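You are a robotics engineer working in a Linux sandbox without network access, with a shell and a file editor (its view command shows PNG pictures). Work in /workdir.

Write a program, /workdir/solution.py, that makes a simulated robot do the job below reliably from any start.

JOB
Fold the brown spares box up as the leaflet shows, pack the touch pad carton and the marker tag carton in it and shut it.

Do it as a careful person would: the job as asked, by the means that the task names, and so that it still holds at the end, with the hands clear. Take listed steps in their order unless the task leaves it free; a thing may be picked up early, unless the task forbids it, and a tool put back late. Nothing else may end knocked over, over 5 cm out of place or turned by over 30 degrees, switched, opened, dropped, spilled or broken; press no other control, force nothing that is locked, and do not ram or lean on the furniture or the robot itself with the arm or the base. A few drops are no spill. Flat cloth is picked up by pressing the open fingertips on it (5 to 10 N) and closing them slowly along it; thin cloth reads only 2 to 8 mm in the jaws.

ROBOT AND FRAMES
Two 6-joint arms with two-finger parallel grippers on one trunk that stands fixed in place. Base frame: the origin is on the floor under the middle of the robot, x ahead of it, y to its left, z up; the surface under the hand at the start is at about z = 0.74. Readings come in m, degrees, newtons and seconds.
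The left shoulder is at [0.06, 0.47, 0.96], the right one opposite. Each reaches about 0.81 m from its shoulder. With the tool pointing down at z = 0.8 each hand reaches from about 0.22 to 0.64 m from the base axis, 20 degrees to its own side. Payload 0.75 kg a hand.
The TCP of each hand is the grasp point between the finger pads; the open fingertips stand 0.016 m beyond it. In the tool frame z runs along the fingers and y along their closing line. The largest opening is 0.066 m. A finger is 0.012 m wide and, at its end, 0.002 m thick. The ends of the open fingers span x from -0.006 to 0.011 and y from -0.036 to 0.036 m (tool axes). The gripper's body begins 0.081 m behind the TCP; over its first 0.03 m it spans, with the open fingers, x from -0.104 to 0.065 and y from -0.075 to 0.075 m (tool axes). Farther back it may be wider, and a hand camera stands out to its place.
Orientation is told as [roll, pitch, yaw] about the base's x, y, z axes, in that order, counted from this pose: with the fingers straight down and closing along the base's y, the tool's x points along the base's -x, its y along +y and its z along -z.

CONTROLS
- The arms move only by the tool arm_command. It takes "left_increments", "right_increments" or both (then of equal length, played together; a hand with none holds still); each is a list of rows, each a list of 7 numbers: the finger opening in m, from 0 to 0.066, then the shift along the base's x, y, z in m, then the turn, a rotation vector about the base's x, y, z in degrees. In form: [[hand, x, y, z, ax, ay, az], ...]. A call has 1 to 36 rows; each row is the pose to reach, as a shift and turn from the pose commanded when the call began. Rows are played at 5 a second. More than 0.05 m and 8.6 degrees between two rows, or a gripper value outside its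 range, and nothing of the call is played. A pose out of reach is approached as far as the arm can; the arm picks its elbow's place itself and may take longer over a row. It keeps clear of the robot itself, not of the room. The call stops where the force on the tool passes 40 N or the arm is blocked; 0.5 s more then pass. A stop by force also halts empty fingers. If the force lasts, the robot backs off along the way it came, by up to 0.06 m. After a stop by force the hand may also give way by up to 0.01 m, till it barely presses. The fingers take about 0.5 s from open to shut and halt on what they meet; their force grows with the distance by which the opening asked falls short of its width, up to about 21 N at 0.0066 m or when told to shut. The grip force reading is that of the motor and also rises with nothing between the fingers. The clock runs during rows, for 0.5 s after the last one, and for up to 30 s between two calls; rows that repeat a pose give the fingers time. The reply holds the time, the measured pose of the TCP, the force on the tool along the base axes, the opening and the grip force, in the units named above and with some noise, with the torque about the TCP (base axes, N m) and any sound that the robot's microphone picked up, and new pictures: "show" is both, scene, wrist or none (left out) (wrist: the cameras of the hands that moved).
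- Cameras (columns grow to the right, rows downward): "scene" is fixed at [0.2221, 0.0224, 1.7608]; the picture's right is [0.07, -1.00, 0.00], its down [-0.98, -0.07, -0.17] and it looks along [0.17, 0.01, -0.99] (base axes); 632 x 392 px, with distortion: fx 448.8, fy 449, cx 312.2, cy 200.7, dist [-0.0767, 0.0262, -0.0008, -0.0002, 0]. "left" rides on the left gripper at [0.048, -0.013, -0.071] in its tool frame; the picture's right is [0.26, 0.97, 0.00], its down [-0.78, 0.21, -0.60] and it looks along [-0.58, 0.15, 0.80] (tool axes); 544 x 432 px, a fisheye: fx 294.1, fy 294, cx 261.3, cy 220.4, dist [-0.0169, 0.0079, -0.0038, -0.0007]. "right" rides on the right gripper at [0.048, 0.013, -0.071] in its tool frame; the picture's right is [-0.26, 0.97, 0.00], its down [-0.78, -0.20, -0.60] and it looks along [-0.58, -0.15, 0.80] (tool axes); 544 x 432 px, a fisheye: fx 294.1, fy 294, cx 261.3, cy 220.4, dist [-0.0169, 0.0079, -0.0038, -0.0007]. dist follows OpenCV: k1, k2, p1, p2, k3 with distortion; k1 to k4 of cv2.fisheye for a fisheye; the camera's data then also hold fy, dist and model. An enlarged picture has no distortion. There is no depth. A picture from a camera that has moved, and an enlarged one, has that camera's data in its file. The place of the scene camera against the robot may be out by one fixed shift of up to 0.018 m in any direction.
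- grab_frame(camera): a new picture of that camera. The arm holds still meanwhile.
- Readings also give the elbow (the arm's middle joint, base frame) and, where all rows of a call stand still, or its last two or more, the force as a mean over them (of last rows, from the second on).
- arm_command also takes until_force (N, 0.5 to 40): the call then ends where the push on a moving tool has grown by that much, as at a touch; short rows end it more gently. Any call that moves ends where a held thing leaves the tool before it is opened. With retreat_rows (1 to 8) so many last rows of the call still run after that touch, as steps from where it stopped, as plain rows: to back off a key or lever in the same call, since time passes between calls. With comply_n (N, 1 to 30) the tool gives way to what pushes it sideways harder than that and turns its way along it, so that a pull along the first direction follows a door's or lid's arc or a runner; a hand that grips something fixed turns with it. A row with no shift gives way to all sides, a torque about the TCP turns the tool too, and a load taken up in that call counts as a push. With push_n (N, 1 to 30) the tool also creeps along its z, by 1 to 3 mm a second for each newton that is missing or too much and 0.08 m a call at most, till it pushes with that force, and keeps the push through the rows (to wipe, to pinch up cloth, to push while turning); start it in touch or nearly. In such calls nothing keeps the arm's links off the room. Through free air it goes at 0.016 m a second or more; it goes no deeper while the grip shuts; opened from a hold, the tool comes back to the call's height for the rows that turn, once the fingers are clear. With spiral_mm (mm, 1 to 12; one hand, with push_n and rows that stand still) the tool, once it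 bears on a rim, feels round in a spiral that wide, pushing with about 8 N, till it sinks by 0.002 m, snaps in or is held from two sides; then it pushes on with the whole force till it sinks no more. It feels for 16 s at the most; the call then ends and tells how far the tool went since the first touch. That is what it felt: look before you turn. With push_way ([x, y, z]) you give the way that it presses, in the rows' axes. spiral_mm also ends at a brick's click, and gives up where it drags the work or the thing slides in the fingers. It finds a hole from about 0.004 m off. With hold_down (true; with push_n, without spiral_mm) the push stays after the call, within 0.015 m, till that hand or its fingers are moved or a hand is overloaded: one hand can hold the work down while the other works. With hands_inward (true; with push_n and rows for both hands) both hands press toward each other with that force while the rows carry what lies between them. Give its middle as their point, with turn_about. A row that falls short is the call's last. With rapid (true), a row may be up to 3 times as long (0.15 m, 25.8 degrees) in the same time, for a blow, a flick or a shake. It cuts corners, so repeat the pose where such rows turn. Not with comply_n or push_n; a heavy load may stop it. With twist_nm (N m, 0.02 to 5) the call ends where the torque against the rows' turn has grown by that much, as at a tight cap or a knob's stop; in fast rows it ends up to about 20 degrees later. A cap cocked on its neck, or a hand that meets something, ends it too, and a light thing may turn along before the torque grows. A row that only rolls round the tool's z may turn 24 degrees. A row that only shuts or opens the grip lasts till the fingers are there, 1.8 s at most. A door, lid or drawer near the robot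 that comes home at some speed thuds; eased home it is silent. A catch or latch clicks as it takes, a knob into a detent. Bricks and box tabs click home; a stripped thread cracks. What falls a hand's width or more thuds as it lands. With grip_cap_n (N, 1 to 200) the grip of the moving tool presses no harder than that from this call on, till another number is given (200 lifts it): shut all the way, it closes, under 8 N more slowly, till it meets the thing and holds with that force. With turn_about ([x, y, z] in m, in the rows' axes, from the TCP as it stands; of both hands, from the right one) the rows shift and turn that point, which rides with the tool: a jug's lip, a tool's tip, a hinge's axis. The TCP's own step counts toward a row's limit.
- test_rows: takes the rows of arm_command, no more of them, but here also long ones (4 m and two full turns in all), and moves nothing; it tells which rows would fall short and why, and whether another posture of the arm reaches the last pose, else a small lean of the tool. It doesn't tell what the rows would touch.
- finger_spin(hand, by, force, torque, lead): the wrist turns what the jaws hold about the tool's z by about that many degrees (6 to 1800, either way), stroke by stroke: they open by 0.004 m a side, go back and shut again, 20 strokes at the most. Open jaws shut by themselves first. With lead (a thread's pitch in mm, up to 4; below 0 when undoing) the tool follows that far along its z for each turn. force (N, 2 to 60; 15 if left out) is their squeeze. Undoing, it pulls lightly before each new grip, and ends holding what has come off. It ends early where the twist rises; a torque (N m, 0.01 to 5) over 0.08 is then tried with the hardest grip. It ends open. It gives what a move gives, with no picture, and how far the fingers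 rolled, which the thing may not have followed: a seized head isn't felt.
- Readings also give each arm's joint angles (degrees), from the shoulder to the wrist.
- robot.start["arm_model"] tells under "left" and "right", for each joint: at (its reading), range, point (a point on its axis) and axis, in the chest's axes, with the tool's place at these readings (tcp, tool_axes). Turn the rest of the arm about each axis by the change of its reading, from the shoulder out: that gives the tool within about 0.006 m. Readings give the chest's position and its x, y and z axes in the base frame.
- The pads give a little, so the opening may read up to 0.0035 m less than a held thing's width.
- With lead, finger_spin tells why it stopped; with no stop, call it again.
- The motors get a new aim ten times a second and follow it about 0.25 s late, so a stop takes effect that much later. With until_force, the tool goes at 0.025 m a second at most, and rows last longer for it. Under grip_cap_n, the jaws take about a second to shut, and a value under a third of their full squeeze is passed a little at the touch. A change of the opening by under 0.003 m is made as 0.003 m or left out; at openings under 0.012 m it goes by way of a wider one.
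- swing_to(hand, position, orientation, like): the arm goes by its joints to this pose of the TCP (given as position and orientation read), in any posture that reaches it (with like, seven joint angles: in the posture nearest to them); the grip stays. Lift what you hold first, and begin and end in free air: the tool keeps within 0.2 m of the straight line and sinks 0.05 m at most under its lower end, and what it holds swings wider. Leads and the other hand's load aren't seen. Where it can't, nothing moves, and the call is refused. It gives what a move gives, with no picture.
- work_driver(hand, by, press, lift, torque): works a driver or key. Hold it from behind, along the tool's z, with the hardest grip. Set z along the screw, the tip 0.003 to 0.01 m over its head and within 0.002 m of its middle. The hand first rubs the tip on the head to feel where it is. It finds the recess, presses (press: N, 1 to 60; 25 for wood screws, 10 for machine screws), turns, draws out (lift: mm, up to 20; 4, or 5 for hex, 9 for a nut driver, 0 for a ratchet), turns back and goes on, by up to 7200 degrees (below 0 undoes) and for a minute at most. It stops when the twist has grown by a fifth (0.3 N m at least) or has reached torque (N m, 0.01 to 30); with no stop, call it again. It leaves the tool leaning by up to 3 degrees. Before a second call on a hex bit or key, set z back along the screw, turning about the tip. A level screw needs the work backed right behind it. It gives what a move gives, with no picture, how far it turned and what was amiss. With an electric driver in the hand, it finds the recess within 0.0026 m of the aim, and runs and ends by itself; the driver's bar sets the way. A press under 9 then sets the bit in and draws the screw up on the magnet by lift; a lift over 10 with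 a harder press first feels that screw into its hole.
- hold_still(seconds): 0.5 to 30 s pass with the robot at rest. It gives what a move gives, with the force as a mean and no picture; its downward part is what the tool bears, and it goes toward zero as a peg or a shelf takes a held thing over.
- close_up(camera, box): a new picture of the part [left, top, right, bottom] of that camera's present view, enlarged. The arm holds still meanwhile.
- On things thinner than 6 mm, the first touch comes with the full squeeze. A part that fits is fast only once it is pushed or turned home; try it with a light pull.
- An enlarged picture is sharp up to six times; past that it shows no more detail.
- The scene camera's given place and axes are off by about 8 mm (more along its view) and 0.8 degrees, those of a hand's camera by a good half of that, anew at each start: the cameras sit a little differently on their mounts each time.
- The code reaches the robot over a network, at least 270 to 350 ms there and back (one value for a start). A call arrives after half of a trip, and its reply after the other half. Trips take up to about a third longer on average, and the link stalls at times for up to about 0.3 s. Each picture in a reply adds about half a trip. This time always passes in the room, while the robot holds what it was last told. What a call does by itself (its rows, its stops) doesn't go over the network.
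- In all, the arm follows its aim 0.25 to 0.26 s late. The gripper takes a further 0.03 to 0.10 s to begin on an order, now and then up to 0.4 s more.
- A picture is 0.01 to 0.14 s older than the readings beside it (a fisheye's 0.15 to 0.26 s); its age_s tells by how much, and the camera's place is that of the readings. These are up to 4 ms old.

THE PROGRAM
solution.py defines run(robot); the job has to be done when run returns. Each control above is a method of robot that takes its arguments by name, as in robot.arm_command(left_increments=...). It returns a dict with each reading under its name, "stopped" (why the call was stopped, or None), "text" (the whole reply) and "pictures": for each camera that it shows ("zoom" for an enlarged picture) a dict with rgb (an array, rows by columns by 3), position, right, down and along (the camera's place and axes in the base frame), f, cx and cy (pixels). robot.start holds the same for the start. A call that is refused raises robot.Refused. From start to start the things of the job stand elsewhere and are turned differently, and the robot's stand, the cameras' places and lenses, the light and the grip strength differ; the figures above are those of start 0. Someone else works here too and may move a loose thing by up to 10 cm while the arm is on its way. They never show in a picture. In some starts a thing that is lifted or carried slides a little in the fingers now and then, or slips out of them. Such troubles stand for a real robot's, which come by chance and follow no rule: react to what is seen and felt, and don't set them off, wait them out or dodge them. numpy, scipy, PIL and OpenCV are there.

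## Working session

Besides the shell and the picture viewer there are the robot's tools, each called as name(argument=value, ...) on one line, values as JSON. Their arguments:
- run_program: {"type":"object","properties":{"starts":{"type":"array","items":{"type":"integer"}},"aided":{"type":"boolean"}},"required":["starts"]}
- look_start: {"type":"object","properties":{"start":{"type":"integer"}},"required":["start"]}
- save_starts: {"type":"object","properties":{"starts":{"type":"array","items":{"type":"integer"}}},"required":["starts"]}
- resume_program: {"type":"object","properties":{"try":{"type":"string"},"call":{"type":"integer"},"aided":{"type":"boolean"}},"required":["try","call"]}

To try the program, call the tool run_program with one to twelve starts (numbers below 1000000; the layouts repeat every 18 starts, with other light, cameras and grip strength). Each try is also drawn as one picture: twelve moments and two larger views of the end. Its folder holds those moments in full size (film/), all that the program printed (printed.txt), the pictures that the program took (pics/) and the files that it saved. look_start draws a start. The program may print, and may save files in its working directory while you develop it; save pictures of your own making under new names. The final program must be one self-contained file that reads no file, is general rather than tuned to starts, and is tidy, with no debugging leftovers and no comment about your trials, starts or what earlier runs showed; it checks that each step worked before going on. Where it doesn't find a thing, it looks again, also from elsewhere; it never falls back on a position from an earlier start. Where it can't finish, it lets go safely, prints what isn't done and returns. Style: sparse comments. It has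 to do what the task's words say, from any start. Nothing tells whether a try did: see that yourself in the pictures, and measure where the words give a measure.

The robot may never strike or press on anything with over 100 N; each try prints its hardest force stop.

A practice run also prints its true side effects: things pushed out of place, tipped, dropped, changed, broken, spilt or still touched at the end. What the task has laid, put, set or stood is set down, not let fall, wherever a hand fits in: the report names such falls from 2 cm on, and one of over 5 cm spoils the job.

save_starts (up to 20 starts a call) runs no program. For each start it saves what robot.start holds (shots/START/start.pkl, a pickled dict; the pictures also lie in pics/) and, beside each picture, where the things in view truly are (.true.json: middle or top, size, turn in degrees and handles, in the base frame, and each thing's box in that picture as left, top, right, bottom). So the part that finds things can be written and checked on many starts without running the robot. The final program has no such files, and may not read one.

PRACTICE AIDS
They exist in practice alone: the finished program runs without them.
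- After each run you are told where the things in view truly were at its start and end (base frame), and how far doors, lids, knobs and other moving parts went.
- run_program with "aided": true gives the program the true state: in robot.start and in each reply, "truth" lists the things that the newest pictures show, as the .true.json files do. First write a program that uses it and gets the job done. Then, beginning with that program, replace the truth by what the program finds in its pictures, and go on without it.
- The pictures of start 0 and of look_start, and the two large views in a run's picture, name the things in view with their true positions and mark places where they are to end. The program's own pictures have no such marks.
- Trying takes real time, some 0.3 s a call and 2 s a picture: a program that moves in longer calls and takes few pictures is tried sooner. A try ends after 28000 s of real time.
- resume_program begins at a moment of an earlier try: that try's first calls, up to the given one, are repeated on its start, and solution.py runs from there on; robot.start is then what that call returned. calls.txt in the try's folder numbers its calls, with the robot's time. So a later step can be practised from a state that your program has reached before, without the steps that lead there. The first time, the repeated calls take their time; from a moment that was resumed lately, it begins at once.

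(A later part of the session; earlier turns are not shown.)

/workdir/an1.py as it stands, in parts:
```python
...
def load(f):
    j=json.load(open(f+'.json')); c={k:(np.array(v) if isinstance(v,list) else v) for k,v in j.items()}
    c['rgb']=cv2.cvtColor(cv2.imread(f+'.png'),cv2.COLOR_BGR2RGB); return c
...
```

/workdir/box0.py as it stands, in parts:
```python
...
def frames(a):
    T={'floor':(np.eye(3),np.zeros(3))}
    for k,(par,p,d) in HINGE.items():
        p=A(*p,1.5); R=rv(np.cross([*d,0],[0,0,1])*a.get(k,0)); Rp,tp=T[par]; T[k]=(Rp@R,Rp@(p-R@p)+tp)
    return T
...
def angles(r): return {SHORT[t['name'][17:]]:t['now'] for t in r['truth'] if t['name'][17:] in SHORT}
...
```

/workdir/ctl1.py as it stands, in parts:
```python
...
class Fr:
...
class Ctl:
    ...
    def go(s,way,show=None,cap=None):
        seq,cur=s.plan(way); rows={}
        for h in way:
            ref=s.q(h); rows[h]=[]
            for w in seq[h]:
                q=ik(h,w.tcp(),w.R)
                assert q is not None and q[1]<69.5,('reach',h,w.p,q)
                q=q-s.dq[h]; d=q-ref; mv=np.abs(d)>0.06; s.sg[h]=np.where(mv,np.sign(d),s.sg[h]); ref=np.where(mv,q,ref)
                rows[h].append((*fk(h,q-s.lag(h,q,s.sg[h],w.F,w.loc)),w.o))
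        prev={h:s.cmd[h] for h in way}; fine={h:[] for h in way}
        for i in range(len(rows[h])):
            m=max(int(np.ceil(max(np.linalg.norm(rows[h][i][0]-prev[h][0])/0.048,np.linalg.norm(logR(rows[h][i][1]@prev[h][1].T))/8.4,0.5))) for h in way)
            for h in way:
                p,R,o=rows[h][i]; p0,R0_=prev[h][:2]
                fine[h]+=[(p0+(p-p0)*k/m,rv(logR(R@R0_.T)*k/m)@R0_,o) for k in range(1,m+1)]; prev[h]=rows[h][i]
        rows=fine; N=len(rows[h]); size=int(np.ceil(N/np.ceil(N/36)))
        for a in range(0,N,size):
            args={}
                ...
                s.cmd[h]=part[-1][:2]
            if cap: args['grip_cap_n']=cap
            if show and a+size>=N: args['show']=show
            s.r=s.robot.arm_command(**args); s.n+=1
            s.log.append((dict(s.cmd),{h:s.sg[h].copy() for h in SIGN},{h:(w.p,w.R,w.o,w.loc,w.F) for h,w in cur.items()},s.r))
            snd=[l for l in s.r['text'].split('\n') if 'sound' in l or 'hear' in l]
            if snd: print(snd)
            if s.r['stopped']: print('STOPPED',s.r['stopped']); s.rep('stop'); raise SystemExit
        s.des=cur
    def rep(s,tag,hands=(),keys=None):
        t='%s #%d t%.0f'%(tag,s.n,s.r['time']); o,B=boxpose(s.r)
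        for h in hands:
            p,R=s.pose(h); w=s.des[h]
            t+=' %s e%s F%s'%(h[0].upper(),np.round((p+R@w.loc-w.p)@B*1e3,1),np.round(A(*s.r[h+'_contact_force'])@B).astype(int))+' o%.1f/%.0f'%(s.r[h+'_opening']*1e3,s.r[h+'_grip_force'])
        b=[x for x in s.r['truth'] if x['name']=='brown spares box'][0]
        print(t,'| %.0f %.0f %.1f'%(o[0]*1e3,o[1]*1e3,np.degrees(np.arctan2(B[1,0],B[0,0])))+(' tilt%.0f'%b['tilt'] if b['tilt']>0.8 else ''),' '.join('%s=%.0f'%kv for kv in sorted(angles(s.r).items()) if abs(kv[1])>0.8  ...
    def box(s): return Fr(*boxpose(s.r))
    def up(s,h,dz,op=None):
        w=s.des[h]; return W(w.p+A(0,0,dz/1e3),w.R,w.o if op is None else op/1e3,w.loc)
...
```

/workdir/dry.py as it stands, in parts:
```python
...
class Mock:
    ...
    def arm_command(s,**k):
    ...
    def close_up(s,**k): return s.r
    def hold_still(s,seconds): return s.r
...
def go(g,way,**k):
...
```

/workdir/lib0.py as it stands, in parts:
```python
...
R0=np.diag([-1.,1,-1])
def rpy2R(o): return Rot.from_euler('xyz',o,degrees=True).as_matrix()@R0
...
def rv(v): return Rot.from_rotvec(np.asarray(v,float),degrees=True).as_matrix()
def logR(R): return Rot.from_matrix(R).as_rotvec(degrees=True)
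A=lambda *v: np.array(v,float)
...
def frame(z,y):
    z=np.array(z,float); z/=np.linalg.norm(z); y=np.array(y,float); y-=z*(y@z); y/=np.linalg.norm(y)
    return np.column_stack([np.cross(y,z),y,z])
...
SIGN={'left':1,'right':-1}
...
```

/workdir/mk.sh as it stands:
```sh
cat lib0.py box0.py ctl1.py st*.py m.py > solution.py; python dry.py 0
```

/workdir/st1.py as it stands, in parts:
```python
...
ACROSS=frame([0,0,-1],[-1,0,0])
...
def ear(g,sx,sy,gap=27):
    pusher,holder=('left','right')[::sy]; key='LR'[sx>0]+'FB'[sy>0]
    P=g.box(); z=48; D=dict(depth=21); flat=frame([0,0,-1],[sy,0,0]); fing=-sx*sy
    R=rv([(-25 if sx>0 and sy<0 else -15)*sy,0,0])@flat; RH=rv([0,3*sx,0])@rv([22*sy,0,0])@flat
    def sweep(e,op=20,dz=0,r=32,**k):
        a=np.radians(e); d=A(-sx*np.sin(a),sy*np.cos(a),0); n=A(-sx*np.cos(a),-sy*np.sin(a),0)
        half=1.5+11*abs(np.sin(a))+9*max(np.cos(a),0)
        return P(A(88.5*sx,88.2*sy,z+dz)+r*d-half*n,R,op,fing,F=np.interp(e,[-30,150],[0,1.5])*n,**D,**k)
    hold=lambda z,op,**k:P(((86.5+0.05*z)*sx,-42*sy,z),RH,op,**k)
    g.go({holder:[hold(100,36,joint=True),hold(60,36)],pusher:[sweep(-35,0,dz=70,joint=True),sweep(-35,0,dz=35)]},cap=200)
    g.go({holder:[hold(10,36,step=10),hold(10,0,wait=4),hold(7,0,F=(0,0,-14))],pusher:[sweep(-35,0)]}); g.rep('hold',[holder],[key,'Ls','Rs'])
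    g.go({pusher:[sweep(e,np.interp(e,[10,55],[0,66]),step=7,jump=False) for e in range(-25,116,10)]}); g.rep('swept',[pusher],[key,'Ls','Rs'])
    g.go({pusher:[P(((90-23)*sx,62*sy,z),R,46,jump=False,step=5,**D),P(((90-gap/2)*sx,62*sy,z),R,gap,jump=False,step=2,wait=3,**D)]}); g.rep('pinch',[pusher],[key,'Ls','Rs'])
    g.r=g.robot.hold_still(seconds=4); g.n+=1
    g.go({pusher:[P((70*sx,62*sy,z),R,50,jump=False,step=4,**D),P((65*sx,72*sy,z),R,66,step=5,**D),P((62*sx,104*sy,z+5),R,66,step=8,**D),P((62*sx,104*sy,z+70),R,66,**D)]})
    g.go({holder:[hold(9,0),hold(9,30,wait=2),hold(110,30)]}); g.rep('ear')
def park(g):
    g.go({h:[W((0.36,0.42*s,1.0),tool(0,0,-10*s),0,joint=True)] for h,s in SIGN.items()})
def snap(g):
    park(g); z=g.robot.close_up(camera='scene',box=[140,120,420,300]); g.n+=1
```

```bash
cd /workdir && sed -i 's/hold(100,36,joint=True),hold(60,36)/hold(75,36,joint=True),hold(60,36)/; s/hold(110,30)/hold(75,30)/; s/-42\*sy,z/(-58 if sy>0 else 42),z/' st1.py && cat > st2.py <<'E'
def front(g):
    P=g.box(); RL=rv([-14,0,0])@ACROSS
    def hold(z,op,a=0,**k):
        T=rv([-a,0,0]); c=A(0,91.6,0); return P(c+T@(A(-86.5,35,z)-c),T@RL,op,**k)
    def fork(y,z,lean,op,**k): return P((0,y,z),rv([lean,0,0])@R0,op,1,**k)
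    g.go({'left':[hold(85,36,joint=True),hold(60,36)],'right':[fork(-225,110,52,0,joint=True)]},cap=200)
    g.go({'left':[hold(10,36,step=10),hold(10,0,wait=4)]+[hold(10,0,a) for a in (4,8,12,16)]}); g.rep('tilted',['left'])
    g.go({'right':[fork(-222,50,52,0),fork(-172,24,52,0,step=10)]}); g.rep('under',['right'],['fw'])
    g.go({'left':[hold(10,0,a) for a in (12,8,4,0)]+[hold(7,0,F=(0,0,-16))]}); g.rep('down',['left','right'],['fw','wt','iw'])
    way=[]
    for t in range(20,90,8):
        a=np.radians(t); way.append(fork(-91.6-84*np.cos(a),1.5+84*np.sin(a),np.interp(t,[20,85],[52,45]),np.interp(t,[45,85],[0,42]),F=(0,2*np.sin(a),2*np.cos(a)),step=8,jump=False))
    g.go({'right':way}); g.rep('up',['right'],['fw','wt','iw'])
    def roll(b):
        a=np.radians(b); lean=np.interp(b,[60,90,135,160],[45,33,14,3])
        y,z=A(-91.6,49.6)+6.9*A(np.sin(a/2),np.cos(a/2))+30*A(np.sin(a),np.cos(a))+1.5*A(-np.cos(a),np.sin(a))
        return fork(y,z,lean,42 if b<60 else (y+92.5)/np.cos(np.radians(lean)),F=(0,np.interp(b,[0,60,110,170],[2,3,3,1]),np.interp(b,[0,90,170],[0,-3,-2])),step=6,jump=False)
    for bs in ((15,30,45,60),(75,90),(105,120,135),(150,160)):
        g.go({'right':[roll(b) for b in bs]}); g.rep('roll%d'%bs[-1],['right'],['fw','wt','iw','RF','LF','Ls','Rs'])
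    g.go({'right':[P((0,-88,20),R0,0,wait=4)]}); g.rep('squeeze',['right'])
    g.go({'right':[P((0,-88,16),R0,0,F=(0,0,-10),wait=2)]}); g.rep('press',['right'])
    g.go({'right':[P((0,-88,20),R0,0),P((0,-88,20),R0,40,wait=3),P((0,-88,90),R0,40)]})
    g.go({'left':[hold(9,0),hold(9,30,wait=2),hold(85,30)]}); g.rep('front')
E
cat > m.py <<'E'
def main(g):
    if 'DRY' in globals(): globals()['boxpose']=lambda r:(A(.402,.033,.74),rv([0,0,3.2]))
    for sx,sy in ((1,1),(1,-1),(-1,1),(-1,-1)): ear(g,sx,sy); park(g)
    snap(g); front(g); snap(g)
E
sed -i "s/; g.rep('hold',\[holder\],\[key,'Ls','Rs'\])//; s/; g.rep('swept',\[pusher\],\[key,'Ls','Rs'\])//" st1.py; sh mk.sh
```

```text
dry ok 45 calls
```

resume_program(try="025_start0", call=42, aided=true)

```text
start 0: the program ran to its end; ended at 298 s after 45 calls; force stops 0; side effects: flat box front is still touched; flat box inner is still touched; flat box left side is still touched; picture: runs/026_start0/film.png
truly, at the start (base frame, m): brown spares box middle [0.353, 0.09, 0.741], turned 7.0 degrees; touch pad carton middle [0.399, -0.21, 0.749], turned 90.0 degrees; brown spares box inside top [0.353, 0.092, 0.743], turned 7.0 degrees; marker tag carton middle [0.566, -0.256, 0.749], turned 21.0 degrees; tennis ball middle [0.31, -0.326, 0.777], turned -84.0 degrees; brown spares box inner wall middle [0.374, -0.079, 0.741], turned to 0.0 degrees (shut 90.0, open 0.0); brown spares box wall top middle [0.371, -0.052, 0.741], turned to -0.0 degrees (shut 90.0, open 0.0); small black dish middle [0.31, -0.326, 0.75], turned -84.0 degrees; brown spares box front wall middle [0.368, -0.025, 0.741], turned to -0.0 degrees (shut 90.0, open 0.0); brown spares box left front ear middle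 [0.258, -0.04, 0.741], turned to -0.0 degrees (shut 90.0, open 0.0); brown spares box right front ear middle [0.477, -0.013, 0.741], turned to -0.0 degrees (shut 90.0, open 0.0); brown spares box left side middle [0.243, 0.076, 0.741], turned to 0.0 degrees (shut 90.0, open 0.0); brown spares box left back ear middle [0.229, 0.19, 0.741], turned to 0.0 degrees (shut 90.0, open 0.0); brown spares box back wall middle [0.339, 0.205, 0.741], turned to -0.0 degrees (shut 90.0, open 0.0); brown spares box right side middle [0.463, 0.104, 0.741], turned to 0.0 degrees (shut 90.0, open 0.0); brown spares box right back ear middle [0.448, 0.218, 0.741], turned to 0.0 degrees (shut 90.0, open 0.0)
truly, at the end (base frame, m): brown spares box middle [0.419, 0.035, 0.741], turned 5.0 degrees; touch pad carton middle [0.399, -0.21, 0.749], turned 90.0 degrees; brown spares box inside top [0.418, 0.037, 0.743], turned 5.0 degrees; marker tag carton middle [0.566, -0.256, 0.749], turned 21.0 degrees; brown spares box wall top middle [0.426, -0.052, 0.789], turned to 97.4 degrees (shut 90.0, open 0.0); brown spares box inner wall middle [0.425, -0.037, 0.768], turned to 52.4 degrees (shut 90.0, open 0.0); brown spares box front wall middle [0.426, -0.056, 0.766], turned to 90.4 degrees (shut 90.0, open 0.0); brown spares box left side middle [0.332, 0.028, 0.766], turned to 90.0 degrees (shut 90.0, open 0.0); brown spares box left back ear middle [0.352, 0.119, 0.765], turned to 88.7 degrees (shut 90.0, open 0.0); brown spares box right front ear middle [0.483, -0.048, 0.765], turned to 90.7 degrees (shut 90.0, open 0.0); brown spares box left front ear middle [0.369, -0.057, 0.766], turned to 89.9 degrees (shut 90.0, open 0.0); brown spares box back wall middle [0.409, 0.151,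 0.742], turned to 0.2 degrees (shut 90.0, open 0.0); brown spares box right side middle [0.505, 0.042, 0.766], turned to 90.3 degrees (shut 90.0, open 0.0); brown spares box right back ear middle [0.47, 0.13, 0.765], turned to 87.0 degrees (shut 90.0, open 0.0); brown spares box left lid wing middle [0.299, 0.256, 0.742], turned to 0.2 degrees (shut 90.0, open 0.0); brown spares box lid middle [0.4, 0.261, 0.742], turned to -0.2 degrees (shut 90.0, open 0.0)
truly, parts that move: brown spares box inner wall turns from 90 (shut) to 0 (open) degrees: 0 at the start, 0 to 52.4 on the way, 52.4 at the end; brown spares box wall top turns from 90 (shut) to 0 (open) degrees: -0 at the start, -0 to 97.9 on the way, 97.4 at the end; brown spares box front wall turns from 90 (shut) to 0 (open) degrees: -0 at the start, -0 to 90.6 on the way, 90.4 at the end; brown spares box left front ear turns from 90 (shut) to 0 (open) degrees: -0 at the start, -25.4 to 153.2 on the way, 89.9 at the end; brown spares box right front ear turns from 90 (shut) to 0 (open) degrees: -0 at the start, -69 to 153.3 on the way, 90.7 at the end; brown spares box left side turns from 90 (shut) to 0 (open) degrees: 0 at the start, 0 to 145.4 on the way, 90 at the end; brown spares box left back ear turns from 90 (shut) to 0 (open) degrees: 0 at the start, -25.4 to 152.3 on the way, 88.7 at the end; brown spares box back wall turns from 90 (shut) to 0 (open) degrees: -0 at the start, -0 to 10.1 on the way, 0.2 at the end
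pinch #6 t153 L e[-1.6 -0.4 -0.9] F[-10   9   1] o26.8/0 | 402 31 4.9 Ls=85 RB=151 Rs=88
ear #9 t164 | 402 32 4.5 LB=-10 LF=-10 Ls=85 RB=87 RF=-25 Rs=87
pinch #14 t186 R e[-0.4 -0.1  0.1] F[-14 -11   3] o25.6/0 | 401 33 3.3 Ls=85 RF=153 Rs=87
ear #17 t198 | 402 32 3.3 LB=-10 LF=-10 Ls=85 RB=87 RF=90 Rs=87
pinch #22 t219 L e[ 2.8  1.  -0. ] F[ 7 -8 -5] o27.6/0 | 409 30 0.8 LB=152 Ls=86 Rs=87
ear #25 t231 | 409 30 1.0 LB=89 LF=-10 Ls=86 RB=87 RF=89 Rs=87
pinch #30 t253 R e[ 4.1 -0.7  0.2] F[10  9 -6] o26.8/0 | 416 33 3.8 LF=153 Ls=86 Rs=87
ear #33 t264 | 416 33 3.4 LB=89 LF=90 Ls=86 RB=87 RF=89 Rs=87
tilted #38 t280 L e[-0.7 -1.1  0.6] F[ 6 -7 -6] o2.0/21 | 416 39 2.0 tilt13 LB=89 LF=90 Ls=89 RB=87 RF=89 Rs=87 bw=10
under #39 t283 R e[-1.8 -1.1 -0.9] F[-6 -3  5] o0.0/16 | 416 39 2.0 tilt13 
down #40 t285 L e[-0.3  0.2  2.5] F[-6  9 19] o2.0/20 R e[-0.7 -1.7 -1.9] F[-6 -4  4] o0.0/16 | 418 36 4.5 tilt1 fw=15 iw=7 wt=8
up #41 t289 R e[ 1.  -0.6  0. ] F[-9 -7  4] o40.6/0 | 418 35 4.6 fw=79 iw=6 wt=7
roll60 #42 t292 R e[ 2.9 -4.2  1.8] F[-8 -9  7] o40.8/0 | 418 35 4.6 LF=90 Ls=90 RF=90 Rs=87 fw=91 iw=12 wt=33
roll90 #43 t294 R e[ 3.1 -0.8  3. ] F[-3 -6  6] o43.6/0 | 418 35 4.7 LF=90 Ls=90 RF=92 Rs=87 fw=91 iw=12 wt=63
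roll135 #44 t296 R e[2.9 1.8 7.1] F[ -9 -10  10] o30.8/1 | 418 35 4.7 LF=90 Ls=90 RF=92 Rs=90 fw=90 iw=16 wt=98
STOPPED stopped in row 3 (right hand): the held thing left the tool; the commanded pose is now the measured one
stop #45 t298 | 418 35 4.7 LB=89 LF=90 Ls=90 RB=87 RF=91 Rs=90 fw=90 iw=52 wt=97
```

```bash
cd /workdir && python - <<'E'
s=open('ctl1.py').read()
i=s.index("        prev={h:s.cmd[h] for h in way}"); j=s.index("        s.des=cur\n")
t='''        todo=[{h:rows[h][i] for h in way} for i in range(len(rows[h]))]
        while todo:
            prev=dict(s.cmd); fine=[]
            for row in todo:
                m=max(int(np.ceil(max(np.linalg.norm(p-prev[h][0])/0.048,np.linalg.norm(logR(R@prev[h][1].T))/8.4,0.5))) for h,(p,R,o) in row.items())
                fine+=[{h:(prev[h][0]+(p-prev[h][0])*k/m,rv(logR(R@prev[h][1].T)*k/m)@prev[h][1],o) for h,(p,R,o) in row.items()} for k in range(1,m+1)]; prev=row
            size=int(np.ceil(len(fine)/np.ceil(len(fine)/36))); part,todo=fine[:size],fine[size:]; args={}
            for h in way:
                p0,R0_=s.cmd[h]; args[h+'_increments']=[[float(o),*map(float,p-p0),*map(float,logR(R@R0_.T))] for p,R,o in (row[h] for row in part)]
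                s.cmd[h]=part[-1][h][:2]
            if cap: args['grip_cap_n']=cap
            if show and not todo: args['show']=show
            s.r=s.robot.arm_command(**args); s.n+=1
            s.log.append((dict(s.cmd),{h:s.sg[h].copy() for h in SIGN},{h:(w.p,w.R,w.o,w.loc,w.F) for h,w in cur.items()},s.r))
            snd=[l for l in s.r['text'].split('\\n') if 'sound' in l or 'hear' in l]
            if snd: print(snd)
            why=s.r['stopped']
            if why:
                print('STOPPED',why)
                if 'left the tool' not in why: s.rep('stop'); raise SystemExit
                for h in way: s.cmd[h]=(A(*s.r[h+'_position']),rpy2R(s.r[h+'_orientation']))
                todo=part[int(re.search(r'row (\\d+)',why)[1])-1:]+todo
'''
open('ctl1.py','w').write('import re\n'+s[:i]+t+s[j:])
E
awk '{printf "%s:%s:%s ",$1,$2,substr($4,1,3)}' runs/026_start0/calls.txt | cut -c 600-; cat > m.py <<'E'
def main(g):
    if 'DRY' in globals(): globals()['boxpose']=lambda r:(A(.416,.033,.74),rv([0,0,3.2]))
    front(g); snap(g)
E
sh mk.sh
```

```text
1.8:arm 51:164.5:arm 52:169.0:arm 53:173.9:arm 54:177.8:arm 55:182.3:arm 56:186.4:arm 57:191.2:hol 58:194.9:arm 59:197.5:arm 60:202.0:arm 61:207.1:arm 62:211.0:arm 63:215.4:arm 64:219.3:arm 65:224.2:hol 66:227.9:arm 67:230.6:arm 68:235.3:arm 69:240.4:arm 70:244.3:arm 71:248.8:arm 72:252.7:arm 73:257.6:hol 74:261.3:arm 75:264.0:arm 76:268.7:arm 77:269.8:arm 78:270.2:clo 79:275.9:arm 80:280.3:arm 81:283.1:arm 82:285.0:arm 83:289.0:arm 84:291.7:arm 85:293.5:arm 86:295.5:arm 87:297.8:arm 
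dry ok 16 calls
```

```bash
cd /workdir && python -c "
import pickle; s=pickle.load(open('shots/0/start.pkl','rb')); print([j['range'] for j in s['arm_model']['left']['joints']] if 'joints' in s['arm_model']['left'] else s['arm_model']['left'])" | cut -c1-400
cat > st3.py <<'E'
def grip_front(P,z,op,a=0,**k):
    T=rv([a,0,0]); c=A(0,-93,0); return P(c+T@(A(0,-88.2,z)-c),T,op,**k) if 0 else P(c+T@(A(0,-88.2,z)-c),T@R0,op,**k)
def back(g):
    P=g.box(); hold=lambda *a,**k:grip_front(P,*a,**k); RL=rv([-58,0,0])@R0
    def arc(t,r,**k):
        a=np.radians(t); return P((0,91.6+r*np.cos(a),1.5+r*np.sin(a)),RL,0,**k)
    g.go({'right':[hold(85,44,joint=True),hold(60,44)],'left':[P((0,400,120),RL,0,joint=True)]},cap=200)
    g.go({'right':[hold(12,44,step=10),hold(12,0,wait=4)]+[hold(12,0,a) for a in (5,10,15,20,24)]}); g.rep('tilted',['right'],['bw','lid','fl'])
    g.go({'left':[P((0,385,85),RL,0),arc(13,232,step=10)]})
    g.go({'right':[hold(12,0,a) for a in (18,12,6,0)]+[hold(9,0,F=(0,0,-14))]}); g.rep('down',['right'],['bw','lid','fl'])
    g.go({'left':[arc(t,np.interp(t,[13,35,50,70,86],[232,222,200,170,140]),step=12) for t in range(20,87,6)]}); g.rep('raised',['left'],['bw','lid','fl'])
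    g.go({'left':[P((0,103,70),RL,0,step=10,F=(0,-2,0)),P((0,102,50),RL,0,step=5,F=(0,-3,0)),P((0,94,42),RL,0,step=4,F=(0,-5,0),wait=2)]}); g.rep('upright',['left','right'],['bw','lid','fl'])
    g.r=g.robot.hold_still(seconds=5); g.n+=1
    g.go({'left':[P((0,125,35),RL,0,step=8),P((0,200,60),RL,0),P((0,330,140),RL,0)]}); g.rep('back',['right'],['bw','lid','fl'])
def lidframe(g,P,**over):
    a=angles(g.r); a.update(over); R,t=frames(a)['lid']; return Fr(P.o+P.B@t/1e3,P.B@R)
def wing(g,sx,aim=150):
    P=g.box(); L=lidframe(g,P); key='LR'[sx>0]+'w'; flat=frame([0,-1,0],[0,0,-sx]); c=A(81.8*sx,0,1.5)
    def at(w,y,op,r=30,**k):
        T=rv([0,-w*sx,0]); return L(c+T@A(r*sx,y,0),T@flat,op,**k)
    g.go({'left':[at(0,370,60,joint=True),at(0,320,60),at(0,276,60,step=10),at(0,276,0,wait=5)]},cap=200); g.rep('pinched',['left'],['bw','lid',key])
    for ws in ((15,30,45,60,75,90),(105,120),(135,aim)):
        g.go({'left':[at(w,276,0,turn=7) for w in ws]}); g.rep('roll%d'%ws[-1],['left'],['bw','lid',key])
    g.r=g.robot.hold_still(seconds=4); g.n+=1
    g.go({'left':[at(w,276,0,turn=7) for w in (130,110,90)]+[at(90,276,30,wait=3),at(90,370,30)]}); g.rep('wing',[],['bw','lid','Lw','Rw'])
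def flap(g,aim=92):
    P=g.box(); a=angles(g.r); flat=frame([0,-1,0],[0,0,-1])
    def at(f,y,op,back=0,**k):
        R,t=frames(dict(bw=a['bw']-back/2,lid=a['lid']-back/2,fl=f))['fl']; return P(R@A(0,y,1.5)+t,R@flat,op,**k)
    g.go({'left':[at(0,400,60,joint=True),at(0,365,60),at(0,322,60,step=10),at(0,322,0,wait=5)]},cap=200); g.rep('pinched',['left'],['bw','lid','fl'])
    b=max(a['bw']+a['lid']-52,0)
    g.go({'left':[at(f,322,0,b*f/aim) for f in np.linspace(0,aim,8)[1:]]}); g.rep('bent',['left','right'],['bw','lid','fl'])
    g.go({'left':[at(f,322,0,b*(f-45)/(aim-45)) for f in np.linspace(aim,45,4)[1:]]+[at(45,322,30,wait=3),at(45,385,30)]}); g.rep('flap',[],['bw','lid','fl','Lw','Rw'])
def lidsnap(g):
    g.robot.close_up(camera='scene',box=[130,130,330,280]); g.n+=1
E
cat > m.py <<'E'
def main(g):
    if 'DRY' in globals(): globals()['boxpose']=lambda r:(A(.416,.033,.74),rv([0,0,3.2])); globals()['angles']=lambda r:dict(bw=52,lid=18)
    front(g); park(g); lidsnap(g); back(g); lidsnap(g); g.r=g.robot.hold_still(seconds=0.5)
    for sx in (1,-1): wing(g,sx)
    flap(g)
    P=g.box(); g.go({'right':[grip_front(P,12,0),grip_front(P,12,40,wait=2),grip_front(P,85,40)],'left':[g.up('left',40)]}); snap(g)
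E
sh mk.sh
```

```text
{'at': [60.41, 14.74, 0.0, 71.28, 0.19, 94.81, 60.1], 'range': [[-175.0, 175.0], [-104.0, 70.0], [0.0, 0.0], [2.0, 178.0], [-175.0, 175.0], [-105.0, 126.0], [-175.0, 175.0]], 'point': [[0.06, 0.47, -0.048], [0.06, 0.47, 0.0], [0.06, 0.47, 0.0], [0.1261, 0.3535, 0.275], [0.2247, 0.18, 0.2889], [0.2739, 0.0933, 0.2958], [0.2729, 0.0944, 0.1911]], 'axis': [[0.0, 0.0, -1.0], [0.8696, 0.4938, 0.0], [0.
dry ok 38 calls  WARN main 364 left [ 47.  36.  41. -18. 120.  43.]
```

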